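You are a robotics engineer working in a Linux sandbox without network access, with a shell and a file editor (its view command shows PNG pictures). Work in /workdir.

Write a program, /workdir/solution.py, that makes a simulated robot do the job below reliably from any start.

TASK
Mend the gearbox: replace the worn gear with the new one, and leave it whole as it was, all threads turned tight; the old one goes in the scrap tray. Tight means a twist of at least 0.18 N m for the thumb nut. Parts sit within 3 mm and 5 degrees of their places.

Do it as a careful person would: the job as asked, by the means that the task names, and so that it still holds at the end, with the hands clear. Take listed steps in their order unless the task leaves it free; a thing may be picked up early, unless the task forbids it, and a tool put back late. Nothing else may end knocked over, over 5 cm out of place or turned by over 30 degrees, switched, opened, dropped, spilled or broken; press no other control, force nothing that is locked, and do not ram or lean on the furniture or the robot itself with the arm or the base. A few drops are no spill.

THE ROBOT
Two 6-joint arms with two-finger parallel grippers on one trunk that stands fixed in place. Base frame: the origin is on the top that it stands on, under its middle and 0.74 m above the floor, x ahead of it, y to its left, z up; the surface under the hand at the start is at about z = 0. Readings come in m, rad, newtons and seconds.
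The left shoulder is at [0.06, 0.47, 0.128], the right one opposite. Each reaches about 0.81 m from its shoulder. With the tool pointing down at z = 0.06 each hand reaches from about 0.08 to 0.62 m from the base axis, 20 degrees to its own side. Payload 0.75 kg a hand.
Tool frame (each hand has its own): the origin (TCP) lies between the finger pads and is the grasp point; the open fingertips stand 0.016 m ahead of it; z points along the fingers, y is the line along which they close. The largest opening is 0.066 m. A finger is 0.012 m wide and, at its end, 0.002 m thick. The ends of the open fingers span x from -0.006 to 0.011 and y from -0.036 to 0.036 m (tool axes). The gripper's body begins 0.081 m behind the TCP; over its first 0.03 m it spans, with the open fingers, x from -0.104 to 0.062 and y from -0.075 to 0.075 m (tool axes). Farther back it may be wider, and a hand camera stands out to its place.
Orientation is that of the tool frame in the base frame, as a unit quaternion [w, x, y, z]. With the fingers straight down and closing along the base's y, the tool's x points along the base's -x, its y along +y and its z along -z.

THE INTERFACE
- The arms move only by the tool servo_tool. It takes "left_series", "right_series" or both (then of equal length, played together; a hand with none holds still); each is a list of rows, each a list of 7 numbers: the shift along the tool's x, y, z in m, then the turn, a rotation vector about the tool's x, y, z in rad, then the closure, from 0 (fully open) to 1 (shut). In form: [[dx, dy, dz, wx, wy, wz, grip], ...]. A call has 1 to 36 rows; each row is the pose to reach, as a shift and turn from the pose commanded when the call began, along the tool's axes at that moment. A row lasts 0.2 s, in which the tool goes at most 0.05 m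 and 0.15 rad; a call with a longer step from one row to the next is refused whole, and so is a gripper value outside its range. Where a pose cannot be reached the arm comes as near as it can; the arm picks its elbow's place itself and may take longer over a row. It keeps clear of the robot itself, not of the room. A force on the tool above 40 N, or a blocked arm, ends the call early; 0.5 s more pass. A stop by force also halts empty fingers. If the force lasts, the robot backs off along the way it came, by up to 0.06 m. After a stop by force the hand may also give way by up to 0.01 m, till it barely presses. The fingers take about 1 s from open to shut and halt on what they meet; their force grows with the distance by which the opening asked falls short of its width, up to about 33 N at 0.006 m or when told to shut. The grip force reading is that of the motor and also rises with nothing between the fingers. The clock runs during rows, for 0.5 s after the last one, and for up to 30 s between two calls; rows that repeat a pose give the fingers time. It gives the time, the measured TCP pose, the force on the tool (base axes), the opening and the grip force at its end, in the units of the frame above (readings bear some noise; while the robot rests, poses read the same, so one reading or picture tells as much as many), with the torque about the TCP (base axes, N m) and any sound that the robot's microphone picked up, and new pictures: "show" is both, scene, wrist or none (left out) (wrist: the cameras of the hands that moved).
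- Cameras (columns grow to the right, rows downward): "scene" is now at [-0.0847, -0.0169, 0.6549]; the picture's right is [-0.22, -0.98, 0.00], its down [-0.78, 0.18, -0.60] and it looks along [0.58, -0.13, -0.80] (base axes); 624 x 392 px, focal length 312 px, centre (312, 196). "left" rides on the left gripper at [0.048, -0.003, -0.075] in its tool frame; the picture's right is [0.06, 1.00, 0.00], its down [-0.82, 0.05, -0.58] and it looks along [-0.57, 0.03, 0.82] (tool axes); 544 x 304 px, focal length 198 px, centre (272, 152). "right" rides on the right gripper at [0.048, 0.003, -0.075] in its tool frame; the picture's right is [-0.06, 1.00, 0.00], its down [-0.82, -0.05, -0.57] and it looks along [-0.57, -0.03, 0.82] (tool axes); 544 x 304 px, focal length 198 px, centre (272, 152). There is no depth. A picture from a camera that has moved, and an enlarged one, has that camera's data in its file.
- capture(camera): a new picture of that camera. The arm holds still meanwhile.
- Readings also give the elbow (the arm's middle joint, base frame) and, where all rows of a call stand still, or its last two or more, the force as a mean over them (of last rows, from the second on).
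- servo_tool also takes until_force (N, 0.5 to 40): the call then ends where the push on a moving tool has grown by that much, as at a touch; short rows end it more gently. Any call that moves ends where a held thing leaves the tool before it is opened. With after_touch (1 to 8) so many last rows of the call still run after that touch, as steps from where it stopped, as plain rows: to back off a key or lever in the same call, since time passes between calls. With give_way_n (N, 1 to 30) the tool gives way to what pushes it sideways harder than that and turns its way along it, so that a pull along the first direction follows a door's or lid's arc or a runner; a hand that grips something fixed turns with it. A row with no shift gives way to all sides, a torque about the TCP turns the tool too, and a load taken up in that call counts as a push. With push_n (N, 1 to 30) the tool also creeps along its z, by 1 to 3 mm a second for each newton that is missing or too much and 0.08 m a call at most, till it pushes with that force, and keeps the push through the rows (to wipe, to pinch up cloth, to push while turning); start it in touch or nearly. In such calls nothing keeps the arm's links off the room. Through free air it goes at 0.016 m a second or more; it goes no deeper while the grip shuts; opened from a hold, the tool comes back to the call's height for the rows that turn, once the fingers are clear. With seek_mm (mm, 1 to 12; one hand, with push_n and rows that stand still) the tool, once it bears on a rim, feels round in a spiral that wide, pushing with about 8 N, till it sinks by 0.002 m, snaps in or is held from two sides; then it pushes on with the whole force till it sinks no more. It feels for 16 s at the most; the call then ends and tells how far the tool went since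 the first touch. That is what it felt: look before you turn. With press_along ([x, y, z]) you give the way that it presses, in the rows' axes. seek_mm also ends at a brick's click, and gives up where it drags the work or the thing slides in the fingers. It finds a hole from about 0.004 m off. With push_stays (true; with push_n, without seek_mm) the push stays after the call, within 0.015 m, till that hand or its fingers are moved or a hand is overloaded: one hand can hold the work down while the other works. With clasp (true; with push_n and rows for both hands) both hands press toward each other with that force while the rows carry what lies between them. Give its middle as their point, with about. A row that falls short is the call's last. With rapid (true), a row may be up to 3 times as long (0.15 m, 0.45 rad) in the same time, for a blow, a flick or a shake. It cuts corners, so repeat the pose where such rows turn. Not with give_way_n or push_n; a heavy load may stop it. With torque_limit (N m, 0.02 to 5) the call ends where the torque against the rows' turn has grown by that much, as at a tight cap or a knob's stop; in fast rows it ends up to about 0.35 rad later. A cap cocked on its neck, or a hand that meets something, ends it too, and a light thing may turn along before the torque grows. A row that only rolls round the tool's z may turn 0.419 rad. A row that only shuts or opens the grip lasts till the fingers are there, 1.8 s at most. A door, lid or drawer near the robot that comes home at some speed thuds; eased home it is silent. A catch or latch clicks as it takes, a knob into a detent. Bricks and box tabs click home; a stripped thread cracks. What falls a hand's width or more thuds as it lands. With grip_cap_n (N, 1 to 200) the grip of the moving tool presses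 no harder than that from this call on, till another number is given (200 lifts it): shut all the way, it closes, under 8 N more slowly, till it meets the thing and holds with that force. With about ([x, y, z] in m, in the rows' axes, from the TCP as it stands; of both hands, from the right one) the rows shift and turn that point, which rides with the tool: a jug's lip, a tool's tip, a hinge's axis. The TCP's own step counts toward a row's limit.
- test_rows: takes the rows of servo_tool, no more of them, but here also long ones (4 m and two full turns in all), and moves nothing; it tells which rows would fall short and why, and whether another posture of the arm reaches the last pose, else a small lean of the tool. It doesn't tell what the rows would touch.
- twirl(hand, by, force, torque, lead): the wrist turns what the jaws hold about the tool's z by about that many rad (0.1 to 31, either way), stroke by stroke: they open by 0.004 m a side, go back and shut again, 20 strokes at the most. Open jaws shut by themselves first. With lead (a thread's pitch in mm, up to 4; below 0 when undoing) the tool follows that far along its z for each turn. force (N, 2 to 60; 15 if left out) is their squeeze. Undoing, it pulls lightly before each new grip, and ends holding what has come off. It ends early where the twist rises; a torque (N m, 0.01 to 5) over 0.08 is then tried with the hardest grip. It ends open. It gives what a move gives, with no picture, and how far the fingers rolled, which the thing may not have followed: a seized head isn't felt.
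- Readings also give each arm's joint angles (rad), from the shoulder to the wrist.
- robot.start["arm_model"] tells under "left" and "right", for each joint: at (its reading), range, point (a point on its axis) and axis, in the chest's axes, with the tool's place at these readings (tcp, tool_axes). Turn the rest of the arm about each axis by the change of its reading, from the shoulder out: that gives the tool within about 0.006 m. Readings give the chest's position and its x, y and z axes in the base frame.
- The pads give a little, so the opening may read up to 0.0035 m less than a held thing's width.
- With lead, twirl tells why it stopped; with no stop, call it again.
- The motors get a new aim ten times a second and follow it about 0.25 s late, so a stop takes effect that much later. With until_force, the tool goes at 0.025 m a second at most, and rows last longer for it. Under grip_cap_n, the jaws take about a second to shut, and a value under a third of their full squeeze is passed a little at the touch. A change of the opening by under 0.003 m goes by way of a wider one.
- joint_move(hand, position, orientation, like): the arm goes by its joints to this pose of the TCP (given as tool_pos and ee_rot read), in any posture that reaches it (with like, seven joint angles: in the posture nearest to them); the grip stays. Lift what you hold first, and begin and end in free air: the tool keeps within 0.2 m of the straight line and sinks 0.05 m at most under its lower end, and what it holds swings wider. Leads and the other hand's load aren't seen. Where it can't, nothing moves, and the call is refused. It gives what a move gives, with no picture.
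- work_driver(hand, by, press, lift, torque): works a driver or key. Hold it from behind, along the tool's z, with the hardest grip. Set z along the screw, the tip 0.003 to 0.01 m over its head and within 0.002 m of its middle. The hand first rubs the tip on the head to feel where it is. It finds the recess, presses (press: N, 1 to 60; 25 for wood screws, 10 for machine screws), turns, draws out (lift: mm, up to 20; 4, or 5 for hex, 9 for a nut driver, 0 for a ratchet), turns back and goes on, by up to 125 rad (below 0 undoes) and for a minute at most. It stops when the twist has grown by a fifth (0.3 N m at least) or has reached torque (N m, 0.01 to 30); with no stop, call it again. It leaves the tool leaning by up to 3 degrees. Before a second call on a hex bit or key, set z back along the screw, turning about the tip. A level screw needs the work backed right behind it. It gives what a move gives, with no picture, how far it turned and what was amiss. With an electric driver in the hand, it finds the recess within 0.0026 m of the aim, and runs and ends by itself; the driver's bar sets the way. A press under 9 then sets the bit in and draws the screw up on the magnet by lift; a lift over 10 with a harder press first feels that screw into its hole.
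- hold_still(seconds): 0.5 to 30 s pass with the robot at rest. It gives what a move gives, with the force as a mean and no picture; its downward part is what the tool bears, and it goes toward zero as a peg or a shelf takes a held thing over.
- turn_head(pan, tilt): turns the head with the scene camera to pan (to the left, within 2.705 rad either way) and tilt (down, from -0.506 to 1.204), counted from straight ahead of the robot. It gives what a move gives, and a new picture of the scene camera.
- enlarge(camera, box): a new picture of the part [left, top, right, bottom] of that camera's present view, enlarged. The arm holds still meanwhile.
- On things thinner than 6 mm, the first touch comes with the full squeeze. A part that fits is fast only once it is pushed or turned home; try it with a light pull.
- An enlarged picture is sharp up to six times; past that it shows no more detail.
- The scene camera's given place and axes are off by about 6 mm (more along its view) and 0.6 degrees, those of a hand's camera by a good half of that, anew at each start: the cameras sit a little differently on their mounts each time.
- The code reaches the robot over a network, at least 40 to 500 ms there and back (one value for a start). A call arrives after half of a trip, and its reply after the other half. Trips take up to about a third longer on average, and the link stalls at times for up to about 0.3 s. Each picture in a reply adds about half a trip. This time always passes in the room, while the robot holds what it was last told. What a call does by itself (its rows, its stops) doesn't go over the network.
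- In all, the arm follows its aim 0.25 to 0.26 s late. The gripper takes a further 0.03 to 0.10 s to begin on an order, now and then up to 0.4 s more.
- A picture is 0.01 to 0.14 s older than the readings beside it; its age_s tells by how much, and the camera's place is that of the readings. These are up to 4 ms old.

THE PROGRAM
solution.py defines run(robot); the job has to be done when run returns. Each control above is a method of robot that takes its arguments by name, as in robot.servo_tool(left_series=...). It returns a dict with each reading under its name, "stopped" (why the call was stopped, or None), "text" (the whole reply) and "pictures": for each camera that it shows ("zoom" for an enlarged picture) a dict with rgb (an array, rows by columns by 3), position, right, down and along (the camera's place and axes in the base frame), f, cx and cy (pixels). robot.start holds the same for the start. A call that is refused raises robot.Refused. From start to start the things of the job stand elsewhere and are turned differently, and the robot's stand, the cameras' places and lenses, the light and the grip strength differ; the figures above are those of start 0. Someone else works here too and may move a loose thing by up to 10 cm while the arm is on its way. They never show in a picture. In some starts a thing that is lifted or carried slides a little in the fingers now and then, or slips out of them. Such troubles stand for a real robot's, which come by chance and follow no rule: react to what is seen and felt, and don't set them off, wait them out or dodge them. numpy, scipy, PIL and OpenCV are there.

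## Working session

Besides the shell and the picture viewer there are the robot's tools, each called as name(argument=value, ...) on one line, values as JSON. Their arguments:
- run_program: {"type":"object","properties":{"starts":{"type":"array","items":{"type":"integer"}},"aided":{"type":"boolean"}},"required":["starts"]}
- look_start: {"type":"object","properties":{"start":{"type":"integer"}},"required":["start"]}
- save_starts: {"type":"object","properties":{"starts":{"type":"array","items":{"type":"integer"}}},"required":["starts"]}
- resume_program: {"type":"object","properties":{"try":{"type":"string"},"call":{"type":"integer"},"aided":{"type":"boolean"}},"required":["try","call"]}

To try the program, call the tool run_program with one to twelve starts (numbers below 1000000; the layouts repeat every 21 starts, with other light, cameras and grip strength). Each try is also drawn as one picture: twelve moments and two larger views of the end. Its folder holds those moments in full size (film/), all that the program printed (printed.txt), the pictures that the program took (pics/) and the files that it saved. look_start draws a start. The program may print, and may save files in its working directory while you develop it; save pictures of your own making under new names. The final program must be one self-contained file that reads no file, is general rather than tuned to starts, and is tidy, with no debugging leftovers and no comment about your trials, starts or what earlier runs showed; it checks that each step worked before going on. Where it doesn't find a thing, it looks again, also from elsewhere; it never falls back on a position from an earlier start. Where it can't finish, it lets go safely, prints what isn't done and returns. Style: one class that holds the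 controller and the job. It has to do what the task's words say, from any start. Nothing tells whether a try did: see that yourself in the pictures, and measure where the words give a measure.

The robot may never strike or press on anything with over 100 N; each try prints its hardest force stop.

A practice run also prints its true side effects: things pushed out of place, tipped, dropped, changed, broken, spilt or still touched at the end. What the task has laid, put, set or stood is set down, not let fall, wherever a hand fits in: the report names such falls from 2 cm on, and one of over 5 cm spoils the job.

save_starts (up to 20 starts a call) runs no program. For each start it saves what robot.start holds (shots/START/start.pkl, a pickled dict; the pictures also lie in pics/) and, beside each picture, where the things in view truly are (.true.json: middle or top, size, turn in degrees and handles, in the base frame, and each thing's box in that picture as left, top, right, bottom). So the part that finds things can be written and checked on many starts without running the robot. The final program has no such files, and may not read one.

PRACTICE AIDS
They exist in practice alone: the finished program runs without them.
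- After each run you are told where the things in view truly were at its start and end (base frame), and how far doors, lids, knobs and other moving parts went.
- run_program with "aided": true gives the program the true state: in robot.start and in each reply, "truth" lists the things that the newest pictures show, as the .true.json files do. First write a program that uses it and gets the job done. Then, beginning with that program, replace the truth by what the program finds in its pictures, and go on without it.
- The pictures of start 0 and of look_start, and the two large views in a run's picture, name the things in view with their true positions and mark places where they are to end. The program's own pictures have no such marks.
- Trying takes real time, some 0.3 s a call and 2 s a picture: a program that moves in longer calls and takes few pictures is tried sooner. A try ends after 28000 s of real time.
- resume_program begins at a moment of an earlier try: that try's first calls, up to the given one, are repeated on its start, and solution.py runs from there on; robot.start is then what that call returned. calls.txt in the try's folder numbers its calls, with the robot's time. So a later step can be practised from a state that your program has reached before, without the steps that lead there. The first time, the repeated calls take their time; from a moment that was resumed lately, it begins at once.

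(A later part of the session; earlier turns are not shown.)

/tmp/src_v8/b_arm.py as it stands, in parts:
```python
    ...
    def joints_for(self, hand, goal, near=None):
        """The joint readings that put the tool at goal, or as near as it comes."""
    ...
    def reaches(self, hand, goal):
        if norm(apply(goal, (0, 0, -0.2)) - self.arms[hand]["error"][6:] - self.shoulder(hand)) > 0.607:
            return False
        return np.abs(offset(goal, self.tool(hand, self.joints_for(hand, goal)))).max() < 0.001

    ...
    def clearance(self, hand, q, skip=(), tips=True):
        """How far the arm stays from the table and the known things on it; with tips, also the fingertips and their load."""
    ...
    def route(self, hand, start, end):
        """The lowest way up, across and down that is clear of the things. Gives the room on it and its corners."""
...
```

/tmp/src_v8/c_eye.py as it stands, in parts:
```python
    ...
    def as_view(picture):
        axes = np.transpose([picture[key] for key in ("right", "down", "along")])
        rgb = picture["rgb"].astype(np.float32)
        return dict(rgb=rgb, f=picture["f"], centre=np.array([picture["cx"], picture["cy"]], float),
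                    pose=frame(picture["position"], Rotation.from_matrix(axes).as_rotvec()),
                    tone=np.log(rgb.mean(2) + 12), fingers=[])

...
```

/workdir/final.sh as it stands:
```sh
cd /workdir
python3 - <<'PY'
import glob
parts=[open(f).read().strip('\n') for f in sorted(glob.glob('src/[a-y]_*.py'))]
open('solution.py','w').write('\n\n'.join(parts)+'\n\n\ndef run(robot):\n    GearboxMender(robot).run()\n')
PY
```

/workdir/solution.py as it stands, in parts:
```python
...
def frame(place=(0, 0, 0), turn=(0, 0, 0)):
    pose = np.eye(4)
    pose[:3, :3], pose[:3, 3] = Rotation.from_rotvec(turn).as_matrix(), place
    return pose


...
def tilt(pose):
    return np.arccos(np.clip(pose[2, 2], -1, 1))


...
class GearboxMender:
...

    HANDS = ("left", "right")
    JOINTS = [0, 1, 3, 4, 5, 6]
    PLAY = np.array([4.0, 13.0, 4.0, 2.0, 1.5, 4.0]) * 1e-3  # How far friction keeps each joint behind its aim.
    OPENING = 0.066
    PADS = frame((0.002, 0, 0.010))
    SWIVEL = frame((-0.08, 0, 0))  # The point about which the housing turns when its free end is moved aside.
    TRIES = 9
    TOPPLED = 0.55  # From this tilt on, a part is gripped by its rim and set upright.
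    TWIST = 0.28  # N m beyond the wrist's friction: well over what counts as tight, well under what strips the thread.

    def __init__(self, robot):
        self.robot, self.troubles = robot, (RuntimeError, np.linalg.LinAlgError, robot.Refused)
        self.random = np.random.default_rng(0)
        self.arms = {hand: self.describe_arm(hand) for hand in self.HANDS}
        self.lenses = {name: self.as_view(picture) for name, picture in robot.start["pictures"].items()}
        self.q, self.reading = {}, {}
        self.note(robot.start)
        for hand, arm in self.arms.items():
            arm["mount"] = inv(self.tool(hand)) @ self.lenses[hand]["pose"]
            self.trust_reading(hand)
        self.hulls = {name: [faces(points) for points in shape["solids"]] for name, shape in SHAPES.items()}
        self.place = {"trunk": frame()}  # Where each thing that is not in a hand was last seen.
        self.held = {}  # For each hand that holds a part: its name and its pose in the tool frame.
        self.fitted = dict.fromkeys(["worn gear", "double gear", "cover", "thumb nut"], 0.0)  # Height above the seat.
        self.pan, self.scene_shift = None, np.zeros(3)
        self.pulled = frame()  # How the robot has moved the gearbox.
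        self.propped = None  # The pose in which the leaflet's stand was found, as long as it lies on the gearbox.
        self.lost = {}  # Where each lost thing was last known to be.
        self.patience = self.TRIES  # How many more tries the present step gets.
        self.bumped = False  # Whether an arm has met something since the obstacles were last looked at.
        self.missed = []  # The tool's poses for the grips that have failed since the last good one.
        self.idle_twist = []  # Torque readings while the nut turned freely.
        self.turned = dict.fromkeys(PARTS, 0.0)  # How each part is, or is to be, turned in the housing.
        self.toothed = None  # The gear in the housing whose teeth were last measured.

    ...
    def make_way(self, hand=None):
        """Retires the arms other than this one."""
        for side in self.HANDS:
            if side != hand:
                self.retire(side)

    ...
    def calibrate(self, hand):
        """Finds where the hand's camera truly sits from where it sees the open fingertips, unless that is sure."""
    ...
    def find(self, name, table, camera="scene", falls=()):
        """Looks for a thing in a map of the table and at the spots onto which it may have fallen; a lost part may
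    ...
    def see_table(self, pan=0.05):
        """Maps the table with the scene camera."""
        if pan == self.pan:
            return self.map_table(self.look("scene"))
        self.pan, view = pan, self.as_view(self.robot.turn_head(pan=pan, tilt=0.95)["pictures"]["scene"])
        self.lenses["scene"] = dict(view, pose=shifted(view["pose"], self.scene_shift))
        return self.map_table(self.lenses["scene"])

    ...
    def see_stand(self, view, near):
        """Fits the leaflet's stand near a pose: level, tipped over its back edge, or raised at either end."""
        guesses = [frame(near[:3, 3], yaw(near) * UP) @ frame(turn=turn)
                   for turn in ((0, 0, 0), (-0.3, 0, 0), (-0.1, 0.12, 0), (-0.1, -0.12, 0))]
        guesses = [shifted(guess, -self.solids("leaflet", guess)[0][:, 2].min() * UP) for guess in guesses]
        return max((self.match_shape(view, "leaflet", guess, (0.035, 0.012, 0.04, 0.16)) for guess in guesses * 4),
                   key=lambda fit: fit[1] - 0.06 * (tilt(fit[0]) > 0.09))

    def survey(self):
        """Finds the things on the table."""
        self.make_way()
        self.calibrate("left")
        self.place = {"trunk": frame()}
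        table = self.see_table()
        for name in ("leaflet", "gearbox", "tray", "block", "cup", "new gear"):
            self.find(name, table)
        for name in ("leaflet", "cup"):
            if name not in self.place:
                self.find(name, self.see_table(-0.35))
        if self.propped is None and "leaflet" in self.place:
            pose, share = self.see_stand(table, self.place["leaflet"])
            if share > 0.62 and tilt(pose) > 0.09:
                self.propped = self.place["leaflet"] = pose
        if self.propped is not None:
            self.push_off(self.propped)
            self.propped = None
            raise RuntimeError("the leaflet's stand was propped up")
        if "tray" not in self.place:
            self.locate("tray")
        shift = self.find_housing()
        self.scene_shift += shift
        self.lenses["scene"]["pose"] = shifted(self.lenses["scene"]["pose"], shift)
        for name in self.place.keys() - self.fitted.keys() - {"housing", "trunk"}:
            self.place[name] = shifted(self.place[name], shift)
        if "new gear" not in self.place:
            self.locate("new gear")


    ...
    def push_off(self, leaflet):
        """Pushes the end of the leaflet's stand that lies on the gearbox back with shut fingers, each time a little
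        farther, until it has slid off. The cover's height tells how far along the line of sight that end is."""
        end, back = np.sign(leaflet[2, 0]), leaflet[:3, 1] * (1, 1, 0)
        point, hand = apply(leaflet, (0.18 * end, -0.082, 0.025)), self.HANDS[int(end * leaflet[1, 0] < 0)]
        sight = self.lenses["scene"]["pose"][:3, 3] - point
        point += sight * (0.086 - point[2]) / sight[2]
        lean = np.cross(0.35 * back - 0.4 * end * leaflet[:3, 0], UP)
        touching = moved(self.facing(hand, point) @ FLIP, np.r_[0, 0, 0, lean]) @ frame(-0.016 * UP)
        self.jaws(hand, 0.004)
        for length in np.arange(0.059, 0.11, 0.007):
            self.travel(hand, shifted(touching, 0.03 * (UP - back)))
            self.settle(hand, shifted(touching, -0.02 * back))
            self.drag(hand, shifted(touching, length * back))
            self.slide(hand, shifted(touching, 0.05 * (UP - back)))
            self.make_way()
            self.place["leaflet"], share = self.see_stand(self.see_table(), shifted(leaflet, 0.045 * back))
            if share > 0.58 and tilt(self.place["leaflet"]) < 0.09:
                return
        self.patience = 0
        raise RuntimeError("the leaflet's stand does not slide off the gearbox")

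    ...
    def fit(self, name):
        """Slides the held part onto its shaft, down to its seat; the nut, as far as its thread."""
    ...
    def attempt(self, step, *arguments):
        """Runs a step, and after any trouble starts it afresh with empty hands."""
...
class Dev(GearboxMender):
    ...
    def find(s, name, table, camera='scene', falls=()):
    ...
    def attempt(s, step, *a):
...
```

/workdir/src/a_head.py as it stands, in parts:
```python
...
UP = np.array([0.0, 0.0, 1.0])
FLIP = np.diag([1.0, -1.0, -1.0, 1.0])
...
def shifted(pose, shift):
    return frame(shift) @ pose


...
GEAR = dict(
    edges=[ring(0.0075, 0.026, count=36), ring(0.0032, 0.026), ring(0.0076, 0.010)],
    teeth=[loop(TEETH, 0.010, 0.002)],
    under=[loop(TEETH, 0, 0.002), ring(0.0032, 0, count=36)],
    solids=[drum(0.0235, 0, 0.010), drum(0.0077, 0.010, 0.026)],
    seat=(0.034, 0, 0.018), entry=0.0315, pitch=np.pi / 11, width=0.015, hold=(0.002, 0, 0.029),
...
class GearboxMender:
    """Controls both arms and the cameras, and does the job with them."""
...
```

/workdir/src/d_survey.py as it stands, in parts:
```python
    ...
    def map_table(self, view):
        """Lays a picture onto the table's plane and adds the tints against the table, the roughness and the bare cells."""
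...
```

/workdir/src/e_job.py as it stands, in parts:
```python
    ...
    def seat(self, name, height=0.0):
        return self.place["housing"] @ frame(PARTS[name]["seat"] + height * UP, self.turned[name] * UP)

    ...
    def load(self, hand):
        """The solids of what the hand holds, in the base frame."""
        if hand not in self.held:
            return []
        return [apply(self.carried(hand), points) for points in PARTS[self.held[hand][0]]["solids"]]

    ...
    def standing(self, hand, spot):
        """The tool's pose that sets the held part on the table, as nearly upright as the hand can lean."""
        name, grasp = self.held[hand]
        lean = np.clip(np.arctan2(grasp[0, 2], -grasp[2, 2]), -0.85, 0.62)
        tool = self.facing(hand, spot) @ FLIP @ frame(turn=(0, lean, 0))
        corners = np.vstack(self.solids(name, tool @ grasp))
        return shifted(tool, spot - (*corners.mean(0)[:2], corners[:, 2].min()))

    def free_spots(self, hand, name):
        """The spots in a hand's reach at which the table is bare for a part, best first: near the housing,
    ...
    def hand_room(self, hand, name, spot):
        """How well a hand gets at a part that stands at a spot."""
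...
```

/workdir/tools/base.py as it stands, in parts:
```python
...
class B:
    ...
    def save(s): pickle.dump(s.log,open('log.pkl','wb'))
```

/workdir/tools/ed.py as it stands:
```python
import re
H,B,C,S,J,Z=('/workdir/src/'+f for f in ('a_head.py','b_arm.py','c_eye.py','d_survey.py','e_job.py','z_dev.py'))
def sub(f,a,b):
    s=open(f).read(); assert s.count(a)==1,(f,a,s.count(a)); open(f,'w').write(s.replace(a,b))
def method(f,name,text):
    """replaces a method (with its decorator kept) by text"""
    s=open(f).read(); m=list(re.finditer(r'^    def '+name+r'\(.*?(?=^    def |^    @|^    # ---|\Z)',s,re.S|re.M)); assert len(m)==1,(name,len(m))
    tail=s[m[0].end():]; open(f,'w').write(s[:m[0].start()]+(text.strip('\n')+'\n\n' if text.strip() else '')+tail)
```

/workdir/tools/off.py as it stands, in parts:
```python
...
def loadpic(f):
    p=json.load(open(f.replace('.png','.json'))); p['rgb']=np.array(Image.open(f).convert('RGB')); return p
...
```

```bash
cd /workdir && python3 - <<'E'
exec(open('tools/ed.py').read())
s=open(S).read()
a=s.index('    def survey(self):'); b=s.index('        if "tray" not in self.place:')
s=s[:a]+'''    def look_over(self):
        """Finds the things that the scene camera shows. Gives its map of the table."""
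        self.place = {"trunk": frame()}
        table = self.see_table()
        for name in ("leaflet", "gearbox", "tray", "block", "cup", "new gear"):
            self.find(name, table)
        for name in ("leaflet", "cup"):
            if name not in self.place:
                self.find(name, self.see_table(-0.35))
        return table

    def survey(self):
        """Finds the things on the table, and frees the gearbox if the leaflet's stand lies on it."""
        self.make_way()
        self.calibrate("left")
        table = self.look_over()
        if "leaflet" in self.place and not self.pushed:
            pose, share = self.see_stand(table, self.place["leaflet"])
            if share > 0.62 and tilt(pose) > self.PROPPED:
                self.place["leaflet"], self.pushed = pose, True
                self.attempt(self.push_off, pose)
                self.look_over()
'''+s[b:]
s=s.replace('0.06 * (tilt(fit[0]) > 0.09)','0.06 * (tilt(fit[0]) > self.PROPPED)')
open(S,'w').write(s)
sub(J,'tilt(self.place["leaflet"]) < 0.09','tilt(self.place["leaflet"]) < self.PROPPED')
sub(H,'''        self.propped = None  # The pose in which the leaflet's stand was found, as long as it lies on the gearbox.
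''','''        self.pushed = False  # Whether the robot has pushed the leaflet's stand.
''')
sub(H,'''    TOPPLED = 0.55 ''','''    PROPPED = 0.11  # From this tilt on, the leaflet's stand lies on something.
    TOPPLED = 0.55 ''')
E
sh final.sh; python3 -m pyflakes solution.py 2>&1 | head; awk 'length>125' solution.py; diff /tmp/final_v2.py solution.py | head -220; cp solution.py /tmp/final_v3.py; rm -rf /tmp/src_v9; cp -r src /tmp/src_v9
```

```text
python3.13: No module named pyflakes
214a215
>     PROPPED = 0.11  # From this tilt on, the leaflet's stand lies on something.
233a235
>         self.pushed = False  # Whether the robot has pushed the leaflet's stand.
872c874,875
<             if max(fit[1] for fit in fits) > 0.65:
---
>             fits.sort(key=lambda fit: -fit[1])
>             if fits[0][1] > 0.65:
874c877,878
<         fits.sort(key=lambda fit: -fit[1])
---
>             if lean == 0 and name in PARTS.keys() - self.lost.keys():
>                 spot = np.r_[fits[0][0][:2, 3], spot[2]]
1006,1009c1010,1019
<     def survey(self):
<         """Finds the things on the table."""
<         self.make_way()
<         self.calibrate("left")
---
>     def see_stand(self, view, near):
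>         """Fits the leaflet's stand near a pose: level, tipped over its back edge, or raised at either end."""
>         guesses = [frame(near[:3, 3], yaw(near) * UP) @ frame(turn=turn)
>                    for turn in ((0, 0, 0), (-0.3, 0, 0), (-0.1, 0.12, 0), (-0.1, -0.12, 0))]
>         guesses = [shifted(guess, -self.solids("leaflet", guess)[0][:, 2].min() * UP) for guess in guesses]
>         return max((self.match_shape(view, "leaflet", guess, (0.035, 0.012, 0.04, 0.16)) for guess in guesses * 4),
>                    key=lambda fit: fit[1] - 0.06 * (tilt(fit[0]) > self.PROPPED))
> 
>     def look_over(self):
>         """Finds the things that the scene camera shows. Gives its map of the table."""
1017,1019c1027,1039
<         if tilt(self.place.get("leaflet", frame())) > 0.09:
<             self.push_off()
<             raise RuntimeError("the leaflet's stand was propped up")
---
>         return table
> 
>     def survey(self):
>         """Finds the things on the table, and frees the gearbox if the leaflet's stand lies on it."""
>         self.make_way()
>         self.calibrate("left")
>         table = self.look_over()
>         if "leaflet" in self.place and not self.pushed:
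>             pose, share = self.see_stand(table, self.place["leaflet"])
>             if share > 0.62 and tilt(pose) > self.PROPPED:
>                 self.place["leaflet"], self.pushed = pose, True
>                 self.attempt(self.push_off, pose)
>                 self.look_over()
1142,1143c1162,1163
<     def grasp_pose(self, hand, name, pose, roll=0.0):
<         """The tool's pose for gripping a part, as near to its axis as the table and the reach allow; or None."""
---
>     def grasp_pose(self, hand, name, pose, roll=0.0, slant=0.0):
>         """The tool's pose for gripping a part, as near to a slant from its axis as table and reach allow; or None."""
1151c1171
<         for lean in sorted(np.arange(-2.7, 2.7, 0.05), key=abs):
---
>         for lean in sorted(np.arange(-2.7, 2.7, 0.05), key=lambda lean: abs(lean - slant)):
1160,1164c1180,1182
<     def best_grasp(self, hand, name):
<         """The grip on a part with most room round the hand and least roll and lean.
< 
<         Gives its merit, and the tool's pose relative to the part or None."""
<         pose, options = self.place[name], [(-1.0, None)]
---
>     def grasp_options(self, hand, name, slant):
>         """The grips on a part, each with its merit: much room round the hand, little roll and lean."""
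>         pose = self.place[name]
1166c1184
<             tool = self.grasp_pose(hand, name, pose, roll)
---
>             tool = self.grasp_pose(hand, name, pose, roll, slant)
1173,1174c1191,1202
<                 options.append((room - cost, inv(pose) @ tool))
<         return max(options, key=lambda option: option[0])
---
>                 yield room - cost, inv(pose) @ tool
> 
>     def best_grasp(self, hand, name):
>         """The best grip on a part: its merit, and the tool's pose relative to the part or None.
> 
>         A small part that stands where a straight hand has no room is gripped at a slant."""
>         best = (-1.0, None)
>         straight = name in self.fitted or name == "cover" or tilt(self.place[name]) > self.TOPPLED
>         for slant in (0,) if straight else (0, 0.25, -0.25, 0.5, -0.5):
>             if best[0] < -0.002:
>                 best = max([best, *self.grasp_options(hand, name, slant)], key=lambda option: option[0])
>         return best
1386,1388c1414,1416
<     def push_off(self):
<         """Pushes the raised end of the leaflet's stand back with shut fingers, so that it slides off what props it up."""
<         leaflet = self.place["leaflet"]
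---
>     def push_off(self, leaflet):
>         """Pushes the end of the leaflet's stand that lies on the gearbox back with shut fingers, each time a little
>         farther, until it has slid off. The cover's height tells how far along the line of sight that end is."""
1390,1391c1418,1420
<         point = apply(leaflet, (0.18 * end, -0.082, 0.025))
<         hand = min(self.HANDS, key=lambda hand: norm(point - self.shoulder(hand)))
---
>         point, hand = apply(leaflet, (0.18 * end, -0.082, 0.025)), self.HANDS[int(end * leaflet[1, 0] < 0)]
>         sight = self.lenses["scene"]["pose"][:3, 3] - point
>         point += sight * (0.086 - point[2]) / sight[2]
1395,1399c1424,1434
<         self.travel(hand, shifted(touching, 0.03 * (UP - back)))
<         self.settle(hand, shifted(touching, -0.02 * back))
<         self.drag(hand, shifted(touching, 0.065 * back))
<         self.slide(hand, shifted(touching, 0.05 * (UP - back)))
<         self.make_way()
---
>         for length in np.arange(0.059, 0.11, 0.007):
>             self.travel(hand, shifted(touching, 0.03 * (UP - back)))
>             self.settle(hand, shifted(touching, -0.02 * back))
>             self.drag(hand, shifted(touching, length * back))
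>             self.slide(hand, shifted(touching, 0.05 * (UP - back)))
>             self.make_way()
>             self.place["leaflet"], share = self.see_stand(self.see_table(), shifted(leaflet, 0.045 * back))
>             if share > 0.58 and tilt(self.place["leaflet"]) < self.PROPPED:
>                 return
>         self.patience = 0
>         raise RuntimeError("the leaflet's stand does not slide off the gearbox")
```

run_program(starts=[107,4001,128,4006,4011,4017])

```text
start 107: the program ran to its end; ended at 1014 s after 554 calls; force stops 0; side effects: none; picture: runs/052_start107/film.png
truly, at the start (base frame, m): gear middle [0.242, 0.105, 0.021], turned -134.0 degrees; gear cover middle [0.389, -0.021, 0.035], turned 135.0 degrees; thumb nut middle [0.389, -0.021, 0.066], turned 135.0 degrees; scrap tray top [0.507, -0.256, 0.004], turned 106.0 degrees; leaflet middle [0.261, -0.163, 0.166], turned 88.0 degrees; paper cup middle [0.408, -0.193, 0.037], turned -176.0 degrees; drive housing middle [0.419, -0.05, 0.036], turned 135.0 degrees; scrap tray middle [0.507, -0.256, 0.014], turned 106.0 degrees
truly, at the end (base frame, m): brass pinion middle [0.41, -0.042, 0.039], turned 133.0 degrees; gear cover middle [0.388, -0.017, 0.035], turned 133.0 degrees; thumb nut middle [0.388, -0.017, 0.066], turned 64.0 degrees; worn gear middle [0.512, -0.251, 0.017], turned 21.0 degrees; scrap tray top [0.507, -0.256, 0.004], turned 106.0 degrees; paper cup middle [0.405, -0.191, 0.037], turned -176.0 degrees; scrap tray middle [0.507, -0.256, 0.014], turned 106.0 degrees; leaflet middle [0.232, -0.149, 0.138], turned 95.0 degrees
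Trying again, as the double gear has left the fingers.
Trying again, as the new gear has to be gripped anew.
The gearbox is mended and tight, and the worn gear lies in the scrap tray.

start 4001: the program ran to its end; ended at 603 s after 405 calls; force stops 0; side effects: none; picture: runs/052_start4001/film.png
truly, at the start (base frame, m): gear middle [0.215, 0.233, 0.013], turned 131.0 degrees; gear cover middle [0.354, 0.014, 0.035], turned 135.0 degrees; thumb nut middle [0.354, 0.014, 0.066], turned 135.0 degrees; scrap tray top [0.494, -0.195, 0.004], turned 139.0 degrees; paper cup middle [0.244, -0.074, 0.056], turned 120.0 degrees; leaflet middle [0.142, -0.259, 0.133], turned 145.0 degrees; drive housing middle [0.383, -0.015, 0.036], turned 135.0 degrees; scrap tray middle [0.494, -0.195, 0.014], turned 139.0 degrees
truly, at the end (base frame, m): gear cover middle [0.353, 0.016, 0.035], turned 135.0 degrees; thumb nut middle [0.353, 0.015, 0.066], turned 54.0 degrees; worn gear middle [0.499, -0.189, 0.017], turned 46.0 degrees; scrap tray top [0.495, -0.195, 0.004], turned 139.0 degrees; leaflet middle [0.142, -0.259, 0.133], turned 145.0 degrees; scrap tray middle [0.495, -0.195, 0.014], turned 139.0 degrees
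The gearbox is mended and tight, and the worn gear lies in the scrap tray.

start 128: the program ran to its end; ended at 869 s after 523 calls; force stops 0; side effects: none; picture: runs/052_start128/film.png
truly, at the start (base frame, m): gear middle [0.242, 0.105, 0.021], turned -134.0 degrees; gear cover middle [0.389, -0.021, 0.035], turned 135.0 degrees; thumb nut middle [0.389, -0.021, 0.066], turned 135.0 degrees; scrap tray top [0.507, -0.256, 0.004], turned 106.0 degrees; leaflet middle [0.261, -0.163, 0.166], turned 88.0 degrees; paper cup middle [0.408, -0.193, 0.037], turned -176.0 degrees; drive housing middle [0.419, -0.05, 0.036], turned 135.0 degrees; scrap tray middle [0.507, -0.256, 0.014], turned 106.0 degrees
truly, at the end (base frame, m): brass pinion middle [0.411, -0.044, 0.039], turned 132.0 degrees; gear cover middle [0.389, -0.018, 0.035], turned 132.0 degrees; thumb nut middle [0.389, -0.018, 0.066], turned 55.0 degrees; worn gear middle [0.508, -0.254, 0.017], turned 11.0 degrees; scrap tray top [0.507, -0.256, 0.004], turned 106.0 degrees; paper cup middle [0.408, -0.193, 0.037], turned -176.0 degrees; scrap tray middle [0.507, -0.256, 0.014], turned 106.0 degrees; leaflet middle [0.233, -0.151, 0.138], turned 96.0 degrees
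Trying again, as the new gear has to be gripped anew.
The gearbox is mended and tight, and the worn gear lies in the scrap tray.

start 4006: the simulator could not run this start; take another

start 4011: the program ran to its end; ended at 549 s after 387 calls; force stops 0; side effects: none; picture: runs/052_start4011/film.png
truly, at the start (base frame, m): gear middle [0.204, 0.034, 0.013], turned -172.0 degrees; gear cover middle [0.389, 0.049, 0.035], turned 135.0 degrees; thumb nut middle [0.389, 0.049, 0.066], turned 135.0 degrees; scrap tray top [0.541, -0.136, 0.004], turned 118.0 degrees; paper cup middle [0.279, -0.039, 0.056], turned 120.0 degrees; leaflet middle [0.202, -0.226, 0.133], turned 136.0 degrees; drive housing middle [0.418, 0.02, 0.036], turned 135.0 degrees; scrap tray middle [0.541, -0.136, 0.014], turned 118.0 degrees
truly, at the end (base frame, m): gear cover middle [0.389, 0.049, 0.035], turned 135.0 degrees; thumb nut middle [0.389, 0.05, 0.066], turned 76.0 degrees; worn gear middle [0.539, -0.133, 0.017], turned 51.0 degrees; scrap tray top [0.541, -0.136, 0.004], turned 118.0 degrees; leaflet middle [0.202, -0.226, 0.133], turned 136.0 degrees
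The gearbox is mended and tight, and the worn gear lies in the scrap tray.

start 4017: the simulator could not run this start; take another
```

```bash
cd /workdir; cat > /tmp/ends.py <<'E'
import sys
from PIL import Image, ImageDraw
ds=sys.argv[1:]
W=Image.new('RGB',(1280,400*len(ds)))
for k,d in enumerate(ds):
    im=Image.open(f'/workdir/runs/{d}/film.png').convert('RGB'); c=im.crop((0,600,1280,1000)).point(lambda v:min(255,int(255*(v/255*1.2)**.75)))
    ImageDraw.Draw(c).text((5,5),d,fill=(0,255,255)); W.paste(c,(0,400*k))
W.save('/tmp/m.png')
E
python3 /tmp/ends.py 052_start107 052_start128 052_start4001 052_start4011
```

```text
(no output)
```

View /tmp/m.png

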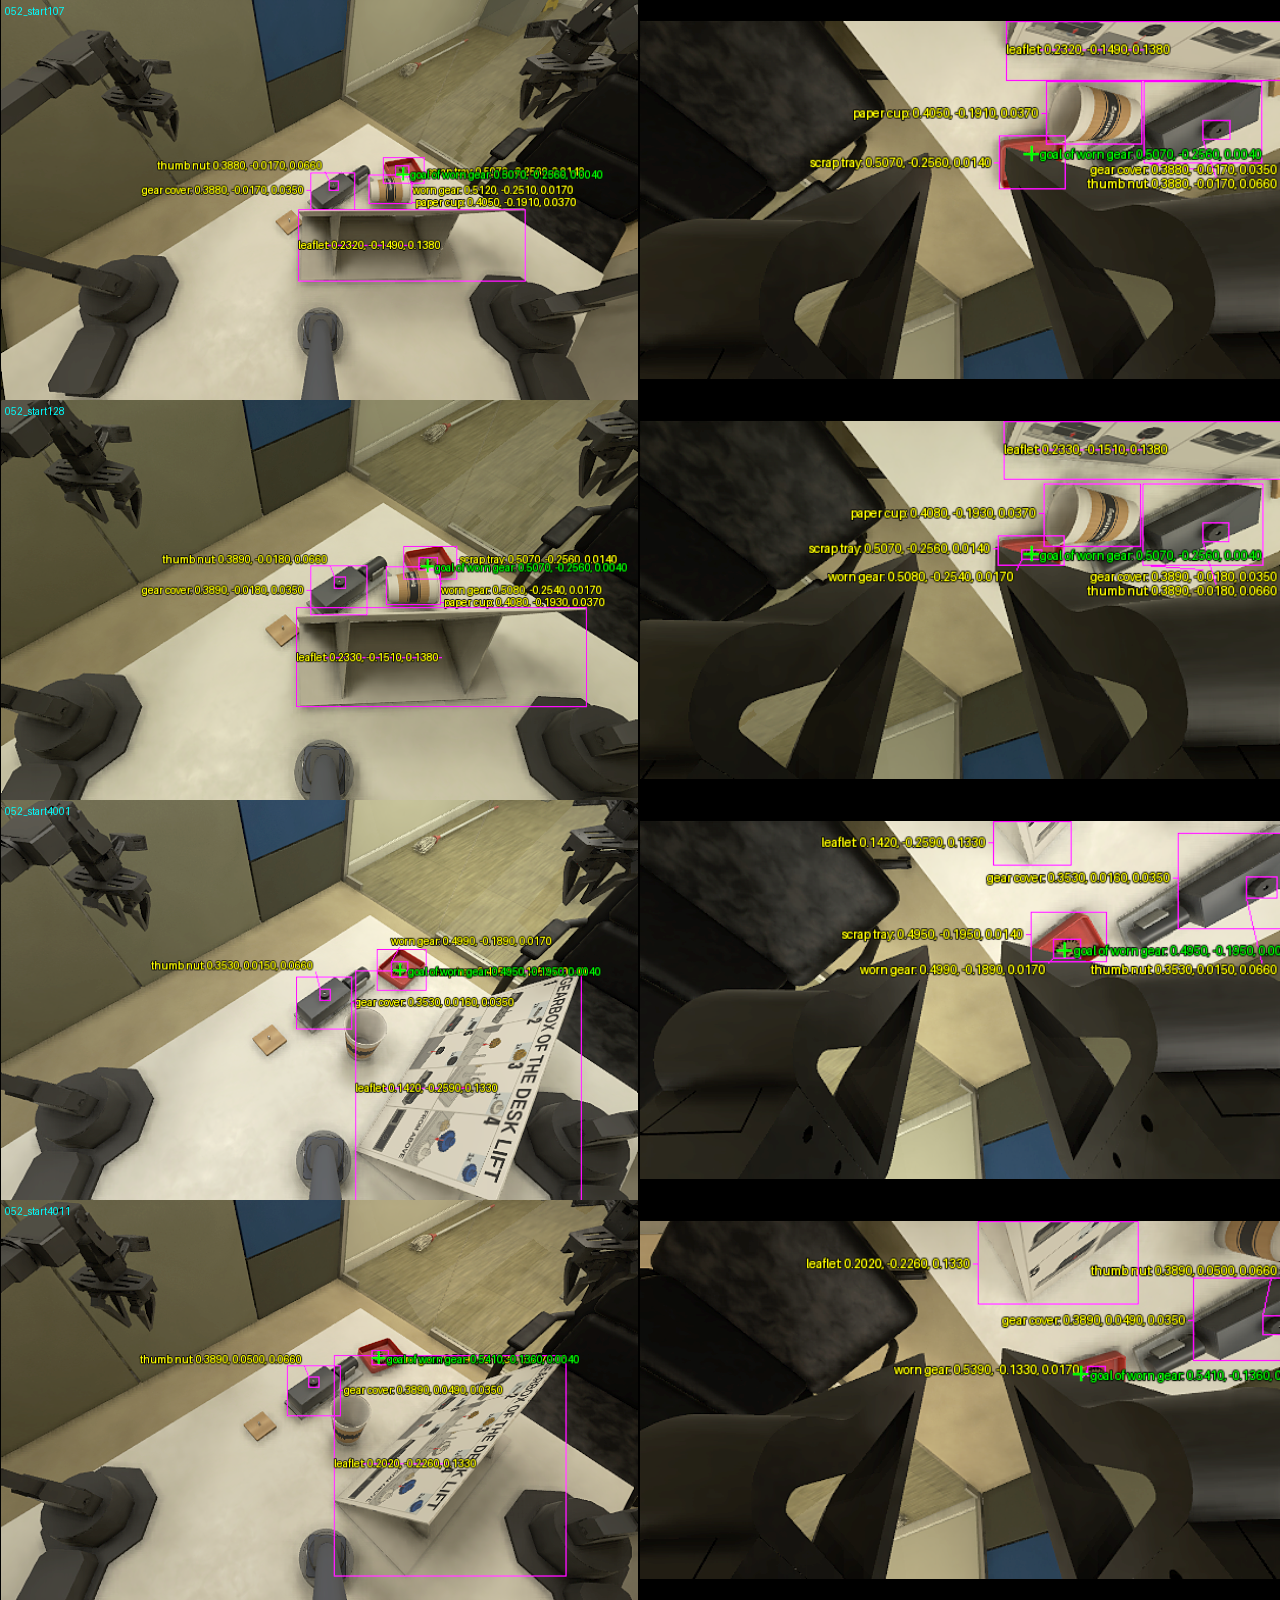

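run_program(starts=[5001,5002,5005,5011,5015,5012,5017,5008])

```text
start 5001: the program ran to its end; ended at 787 s after 466 calls; force stops 0; side effects: none; picture: runs/053_start5001/film.png
truly, at the start (base frame, m): gear middle [0.406, 0.164, 0.013], turned 61.0 degrees; gear cover middle [0.389, 0.049, 0.035], turned 135.0 degrees; thumb nut middle [0.389, 0.049, 0.066], turned 135.0 degrees; scrap tray top [0.592, -0.139, 0.004], turned 99.0 degrees; paper cup middle [0.279, -0.039, 0.056], turned 120.0 degrees; leaflet middle [0.243, -0.265, 0.133], turned 132.0 degrees; drive housing middle [0.418, 0.02, 0.036], turned 135.0 degrees; scrap tray middle [0.592, -0.139, 0.014], turned 99.0 degrees
truly, at the end (base frame, m): gear cover middle [0.389, 0.051, 0.035], turned 135.0 degrees; thumb nut middle [0.389, 0.05, 0.066], turned 78.0 degrees; worn gear middle [0.581, -0.139, 0.017], turned 171.0 degrees; scrap tray top [0.592, -0.139, 0.004], turned 99.0 degrees; leaflet middle [0.242, -0.267, 0.133], turned 133.0 degrees
Trying again, as the worn gear has left the fingers.
The gearbox is mended and tight, and the worn gear lies in the scrap tray.

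start 5002: the program ran to its end; ended at 873 s after 537 calls; force stops 0; side effects: none; picture: runs/053_start5002/film.png
truly, at the start (base frame, m): gear middle [0.341, 0.113, 0.02], turned -165.0 degrees; gear cover middle [0.424, -0.057, 0.035], turned 135.0 degrees; thumb nut middle [0.424, -0.057, 0.066], turned 135.0 degrees; scrap tray top [0.593, -0.263, 0.004], turned 159.0 degrees; paper cup middle [0.315, -0.145, 0.056], turned 120.0 degrees; leaflet middle [0.263, -0.376, 0.133], turned 139.0 degrees; drive housing middle [0.454, -0.086, 0.036], turned 135.0 degrees; scrap tray middle [0.593, -0.263, 0.014], turned 159.0 degrees
truly, at the end (base frame, m): gear cover middle [0.431, -0.051, 0.035], turned 139.0 degrees; thumb nut middle [0.431, -0.05, 0.066], turned 56.0 degrees; worn gear middle [0.589, -0.259, 0.017], turned 44.0 degrees; scrap tray top [0.594, -0.262, 0.004], turned 159.0 degrees; leaflet middle [0.263, -0.376, 0.133], turned 139.0 degrees; paper cup middle [0.322, -0.15, 0.056], turned 106.0 degrees; scrap tray middle [0.594, -0.262, 0.014], turned 159.0 degrees
Trying again, as the new gear does not sit in its place.
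Trying again, as the worn gear has left the fingers.
The gearbox is mended and tight, and the worn gear lies in the scrap tray.

start 5005: the program ran to its end; ended at 706 s after 502 calls; force stops 0; side effects: none; picture: runs/053_start5005/film.png
truly, at the start (base frame, m): gear middle [0.203, 0.096, 0.013], turned 57.0 degrees; gear cover middle [0.389, -0.021, 0.035], turned 135.0 degrees; thumb nut middle [0.389, -0.021, 0.066], turned 135.0 degrees; scrap tray top [0.452, -0.248, 0.004], turned 147.0 degrees; paper cup middle [0.279, -0.11, 0.056], turned 120.0 degrees; leaflet middle [0.162, -0.226, 0.133], turned 135.0 degrees; drive housing middle [0.418, -0.051, 0.036], turned 135.0 degrees; scrap tray middle [0.452, -0.248, 0.014], turned 147.0 degrees
truly, at the end (base frame, m): brass pinion middle [0.411, -0.043, 0.039], turned 135.0 degrees; gear cover middle [0.387, -0.019, 0.035], turned 135.0 degrees; thumb nut middle [0.387, -0.019, 0.066], turned 76.0 degrees; worn gear middle [0.455, -0.24, 0.017], turned 59.0 degrees; scrap tray top [0.453, -0.247, 0.004], turned 147.0 degrees; scrap tray middle [0.453, -0.247, 0.014], turned 147.0 degrees; leaflet middle [0.162, -0.226, 0.133], turned 135.0 degrees; paper cup middle [0.279, -0.11, 0.056], turned 120.0 degrees
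The gearbox is mended and tight, and the worn gear lies in the scrap tray.

start 5011: the program ran to its end; ended at 652 s after 437 calls; force stops 0; side effects: none; picture: runs/053_start5011/film.png
truly, at the start (base frame, m): gear middle [0.488, 0.042, 0.013], turned -129.0 degrees; gear cover middle [0.354, 0.014, 0.035], turned 135.0 degrees; thumb nut middle [0.354, 0.014, 0.066], turned 135.0 degrees; scrap tray top [0.54, -0.19, 0.004], turned 168.0 degrees; paper cup middle [0.244, -0.074, 0.056], turned 120.0 degrees; drive housing middle [0.383, -0.015, 0.036], turned 135.0 degrees; leaflet middle [0.138, -0.239, 0.133], turned 150.0 degrees; scrap tray middle [0.54, -0.19, 0.014], turned 168.0 degrees
truly, at the end (base frame, m): brass pinion middle [0.377, -0.008, 0.039], turned 134.0 degrees; gear middle [0.33, 0.041, 0.031], turned -127.0 degrees; gear cover middle [0.353, 0.017, 0.035], turned 134.0 degrees; thumb nut middle [0.353, 0.017, 0.066], turned 57.0 degrees; worn gear middle [0.544, -0.189, 0.017], turned 49.0 degrees; scrap tray top [0.541, -0.19, 0.004], turned 168.0 degrees; leaflet middle [0.138, -0.239, 0.133], turned 150.0 degrees; scrap tray middle [0.541, -0.19, 0.014], turned 168.0 degrees
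The gearbox is mended and tight, and the worn gear lies in the scrap tray.

start 5015: the program ran to its end; ended at 668 s after 437 calls; force stops 0; side effects: none; picture: runs/053_start5015/film.png
truly, at the start (base frame, m): gear middle [0.267, 0.212, 0.02], turned -47.0 degrees; gear cover middle [0.389, 0.049, 0.035], turned 135.0 degrees; thumb nut middle [0.389, 0.049, 0.066], turned 135.0 degrees; scrap tray top [0.549, -0.146, 0.004], turned 120.0 degrees; paper cup middle [0.279, -0.039, 0.056], turned 120.0 degrees; leaflet middle [0.184, -0.22, 0.133], turned 136.0 degrees; drive housing middle [0.418, 0.02, 0.036], turned 135.0 degrees; scrap tray middle [0.549, -0.146, 0.014], turned 120.0 degrees
truly, at the end (base frame, m): brass pinion middle [0.413, 0.025, 0.039], turned 135.0 degrees; gear middle [0.365, 0.073, 0.031], turned 22.0 degrees; blue double gear middle [0.389, 0.05, 0.036], turned 136.0 degrees; gear cover middle [0.389, 0.05, 0.035], turned 135.0 degrees; thumb nut middle [0.389, 0.049, 0.066], turned 73.0 degrees; worn gear middle [0.547, -0.145, 0.017], turned 25.0 degrees; scrap tray top [0.55, -0.145, 0.004], turned 120.0 degrees; leaflet middle [0.184, -0.22, 0.133], turned 136.0 degrees
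Trying again, as the worn gear has left the fingers.
Trying again, as the cover has left the fingers.
The gearbox is mended and tight, and the worn gear lies in the scrap tray.

start 5012: the program ran to its end; ended at 625 s after 380 calls; force stops 0; side effects: none; picture: runs/053_start5012/film.png
truly, at the start (base frame, m): gear middle [0.126, 0.098, 0.013], turned -102.0 degrees; gear cover middle [0.354, 0.085, 0.035], turned 135.0 degrees; thumb nut middle [0.354, 0.085, 0.066], turned 135.0 degrees; scrap tray top [0.573, -0.088, 0.004], turned 161.0 degrees; paper cup middle [0.244, -0.004, 0.056], turned 120.0 degrees; drive housing middle [0.383, 0.056, 0.036], turned 135.0 degrees; leaflet middle [0.168, -0.259, 0.133], turned 154.0 degrees; scrap tray middle [0.573, -0.088, 0.014], turned 161.0 degrees
truly, at the end (base frame, m): gear cover middle [0.353, 0.085, 0.035], turned 135.0 degrees; thumb nut middle [0.354, 0.085, 0.066], turned 73.0 degrees; worn gear middle [0.579, -0.086, 0.017], turned -45.0 degrees; scrap tray top [0.575, -0.088, 0.004], turned 161.0 degrees; leaflet middle [0.168, -0.259, 0.133], turned 154.0 degrees; drive housing middle [0.383, 0.056, 0.036], turned 135.0 degrees
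Trying again, as the worn gear is not where it was.
The gearbox is mended and tight, and the worn gear lies in the scrap tray.

start 5017: the program ran to its end; ended at 243 s after 166 calls; force stops 0; side effects: drive gear worn is still touched; picture: runs/053_start5017/film.png
truly, at the start (base frame, m): gear middle [0.175, 0.121, 0.013], turned 15.0 degrees; gear cover middle [0.354, 0.085, 0.035], turned 135.0 degrees; thumb nut middle [0.354, 0.085, 0.066], turned 135.0 degrees; scrap tray top [0.584, -0.018, 0.004], turned 132.0 degrees; paper cup middle [0.244, -0.004, 0.056], turned 120.0 degrees; drive housing middle [0.383, 0.055, 0.036], turned 135.0 degrees; leaflet middle [0.174, -0.262, 0.133], turned 129.0 degrees; scrap tray middle [0.584, -0.018, 0.014], turned 132.0 degrees
truly, at the end (base frame, m): brass pinion middle [0.378, 0.061, 0.039], turned 135.0 degrees; gear middle [0.175, 0.121, 0.013], turned 15.0 degrees; blue double gear middle [0.102, 0.097, 0.018], turned 91.0 degrees; gear cover middle [0.326, 0.268, 0.023], turned 138.0 degrees; thumb nut middle [0.171, 0.197, 0.008], turned 63.0 degrees; worn gear middle [0.386, 0.405, 0.228], turned 164.0 degrees; scrap tray top [0.584, -0.018, 0.004], turned 132.0 degrees; leaflet middle [0.174, -0.262, 0.133], turned 129.0 degrees; drive housing middle [0.383, 0.055, 0.036], turned 135.0 degrees
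Trying again, as the left arm has no free way.
Trying again, as the left arm has no free way.
Trying again, as the left arm has no free way.
Trying again, as the left arm has no free way.
Trying again, as the left arm has no free way.
Trying again, as the left arm has no free way.
Trying again, as the left arm has no free way.
Trying again, as the left arm has no free way.
Could not clear the hands, as the left arm has no free way.
Could not clear the hands, as the left arm has no free way.
Stopped, as the left arm has no free way. Not done: taking out the worn gear, putting in the new gear, putting in the double gear, putting in the cover, putting in the thumb nut, tightening the thumb nut, putting the gearbox back, scrapping the worn gear.

start 5008: the program ran to its end; ended at 636 s after 415 calls; force stops 0; side effects: none; picture: runs/053_start5008/film.png
truly, at the start (base frame, m): gear middle [0.147, 0.124, 0.013], turned -99.0 degrees; gear cover middle [0.389, 0.049, 0.035], turned 135.0 degrees; thumb nut middle [0.389, 0.049, 0.066], turned 135.0 degrees; scrap tray top [0.518, -0.162, 0.004], turned 166.0 degrees; paper cup middle [0.279, -0.039, 0.056], turned 120.0 degrees; leaflet middle [0.18, -0.236, 0.133], turned 139.0 degrees; drive housing middle [0.418, 0.02, 0.036], turned 135.0 degrees; scrap tray middle [0.518, -0.162, 0.014], turned 166.0 degrees
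truly, at the end (base frame, m): brass pinion middle [0.413, 0.026, 0.039], turned 133.0 degrees; gear cover middle [0.389, 0.049, 0.035], turned 135.0 degrees; thumb nut middle [0.389, 0.05, 0.066], turned 74.0 degrees; worn gear middle [0.518, -0.158, 0.017], turned 58.0 degrees; scrap tray top [0.518, -0.162, 0.004], turned 166.0 degrees; leaflet middle [0.18, -0.236, 0.133], turned 139.0 degrees; scrap tray middle [0.518, -0.162, 0.014], turned 166.0 degrees
Trying again, as the double gear has left the fingers.
The gearbox is mended and tight, and the worn gear lies in the scrap tray.
```

```bash
cd /workdir; cmp solution.py /tmp/final_v3.py && echo same; tail -32 runs/053_start5017/calls.txt | tr '\n' ';'; ls runs/053_start5017/pics | grep png | tail -16 | tr '\n' ' '; sed -n '/def park/,/def tray_pose/p' src/e_job.py
```

```text
same
135 194.3 s servo_tool;136 195.3 s servo_tool;137 196.4 s servo_tool;138 199.6 s servo_tool;139 199.7 s capture;140 204.6 s servo_tool;141 204.8 s enlarge;142 206.7 s servo_tool;143 207.5 s servo_tool;144 208.4 s servo_tool;145 210.0 s servo_tool;146 210.9 s servo_tool;147 214.1 s servo_tool;148 214.2 s enlarge;149 215.8 s servo_tool;150 215.9 s enlarge;151 217.2 s servo_tool;152 217.2 s enlarge;153 218.6 s servo_tool;154 221.7 s servo_tool;155 221.8 s capture;156 223.3 s capture;157 224.9 s capture;158 226.4 s capture;159 227.9 s capture;160 229.3 s capture;161 230.8 s capture;162 232.3 s capture;163 233.8 s capture;164 235.2 s capture;165 236.7 s capture;166 242.9 s servo_tool;164_scene.png 166_zoom.png 174_zoom.png 176_zoom.png 178_zoom.png 181_scene.png 182_scene.png 183_scene.png 184_scene.png 185_scene.png 186_scene.png 187_scene.png 188_scene.png 189_scene.png 190_scene.png 191_scene.png     def park(self, hand):
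        """Stands the held part on the table; one that the other hand will need, where that takes it best."""
        name, options = self.held[hand][0], []
        relay = hand == "right" or name == "worn gear"
        for spot in self.free_spots(hand, name):
            goal = self.standing(hand, spot)
            if self.reaches(hand, shifted(goal, 0.05 * UP)):
                room = min(self.clearance(hand, self.joints_for(hand, goal)), 0.019)
                if room > 0:
                    merit = min(room + 0.015, self.hand_room(self.other(hand), name, spot)) if relay else room
                    options.append((merit, spot))
                if room > 0.018 and not relay:
                    break
        if not options:
            raise RuntimeError(f"there is no room on the table for the {name}")
        _, spot = max(options, key=lambda option: option[0])
        for height in (0.09, 0.015) if "housing" in self.lost else (0.015,):
            self.travel(hand, shifted(self.standing(hand, spot), height * UP))
        self.see_grasp(hand)
        self.set_down(hand, self.standing(hand, spot))
        if tilt(self.place[name]) > 0.2:
            self.lost[name] = spot
        self.rest(name)

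    def tray_pose(self, hand, grasp=FLIP @ frame(np.multiply(GEAR["hold"], (1, 0, -1)))):
```

View /workdir/runs/053_start5017/film.png

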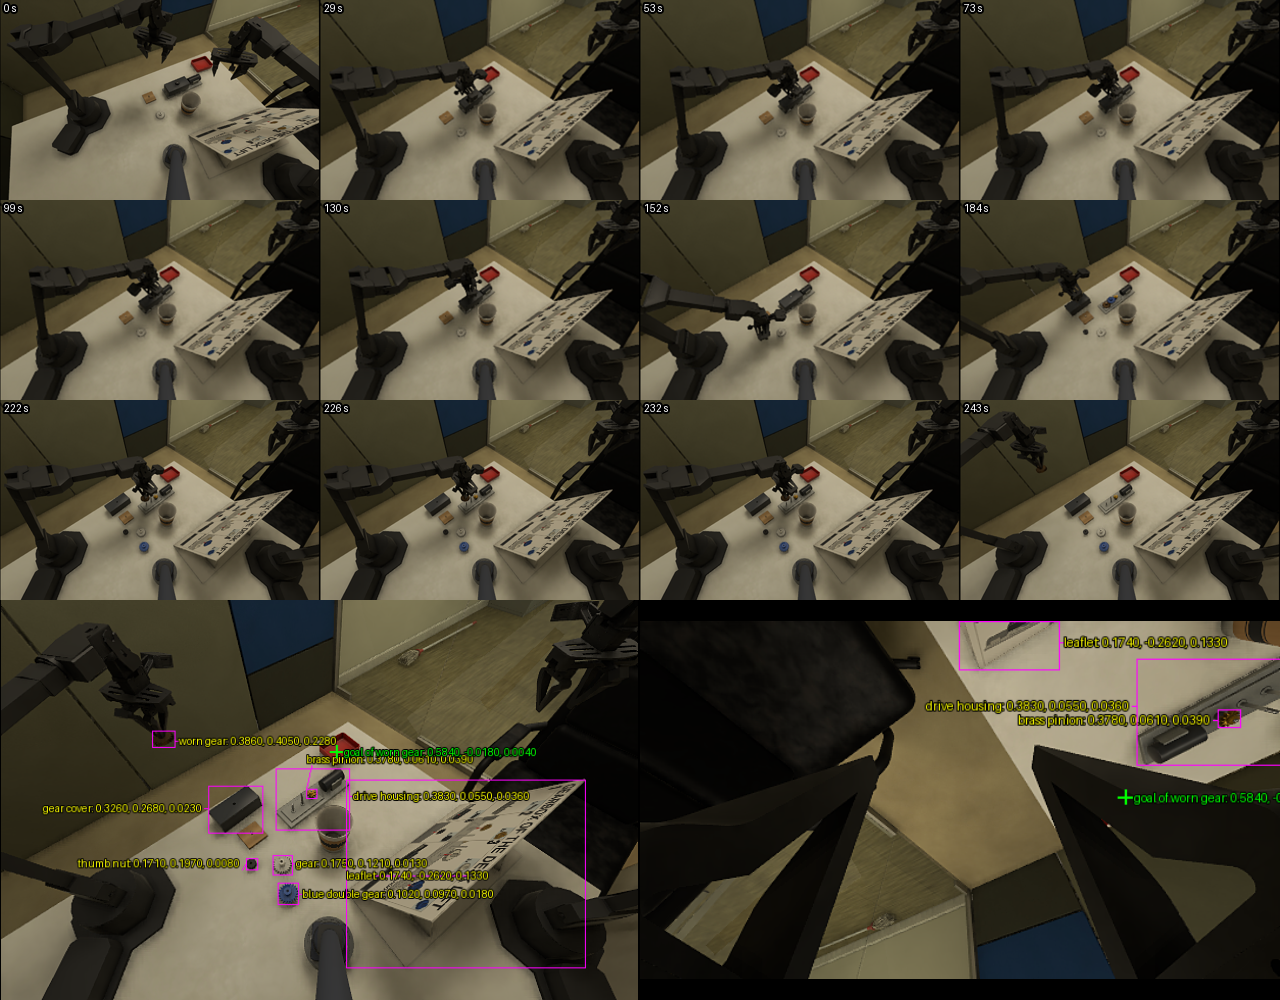

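```bash
cd /workdir && cat > /tmp/p1.py <<'E'
exec(open('/workdir/tools/off.py').read())
class R(Fake): Refused=KeyError
s=GearboxMender(R(pickle.load(open('/workdir/shots/19/start.pkl','rb'))))
table=s.map_table(s.as_view(loadpic('runs/053_start5017/pics/181_scene.png'))); s.see_table=lambda *a:table
P=lambda x,y,d:frame((x,y,0),(0,0,np.radians(d)))
s.fitted={}
s.place.update({'housing':P(.354,.085,135),'cup':P(.244,-.004,0),'leaflet':P(.174,-.262,129),'tray':P(.584,-.018,132),'new gear':P(.175,.121,15),'double gear':P(.102,.097,91),'cover':P(.326,.268,138),'thumb nut':P(.171,.197,63),'block':P(.25,.19,20)})
g=s.seat('worn gear',0.066); tool=g@frame(np.multiply(GEAR['hold'],(-1,0,1)))@FLIP
s.q['left']=s.joints_for('left',tool); s.held['left']=('worn gear',inv(tool)@g); s.reading['left_finger_gap']=0.015; s.reading['right_finger_gap']=0.066
opts=[]; hand='left'; name='worn gear'; t=time.time()
for spot in s.free_spots(hand,name):
    goal=s.standing(hand,spot)
    if s.reaches(hand,shifted(goal,0.05*UP)):
        room=min(s.clearance(hand,s.joints_for(hand,goal)),0.019)
        if room>0: opts.append((min(room+.015,s.hand_room('right',name,spot)),room,spot))
print(len(opts),time.time()-t)
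for m,room,spot in sorted(opts,key=lambda o:-o[0])[:16]:
    t=time.time(); r=s.route(hand,s.q[hand],s.joints_for(hand,shifted(s.standing(hand,spot),0.015*UP)))[0]
    print((spot*1e3).round(),f'merit {m*1e3:.0f} room {room*1e3:.0f} route {r*1e3:.0f} {time.time()-t:.1f}s')
E
python3 /tmp/p1.py
```

```text
102 0.9479007720947266
[102. 160.   0.] merit -22 room 17 route 19 0.1s
[ 88. 160.   0.] merit -26 room 19 route 20 0.1s
[102. 174.   0.] merit -26 room 19 route 17 0.0s
[102. 202.   0.] merit -29 room 19 route 18 0.0s
[ 88. 174.   0.] merit -29 room 19 route 19 0.1s
[ 74. 160.   0.] merit -29 room 19 route 20 0.1s
[102. 188.   0.] merit -30 room 19 route 18 0.0s
[172. 244.   0.] merit -32 room 11 route 21 0.2s
[116. 230.   0.] merit -32 room 19 route 17 0.1s
[ 88. 202.   0.] merit -32 room 19 route 19 0.0s
[-38. 132.   0.] merit -32 room 15 route -0 0.6s
[-52.  90.   0.] merit -33 room 10 route -18 0.6s
[ 74. 174.   0.] merit -33 room 19 route 20 0.1s
[-52. 146.   0.] merit -33 room 19 route 13 0.7s
[ 88. 188.   0.] merit -33 room 19 route 18 0.0s
[158. 244.   0.] merit -33 room 14 route 21 0.2s
```

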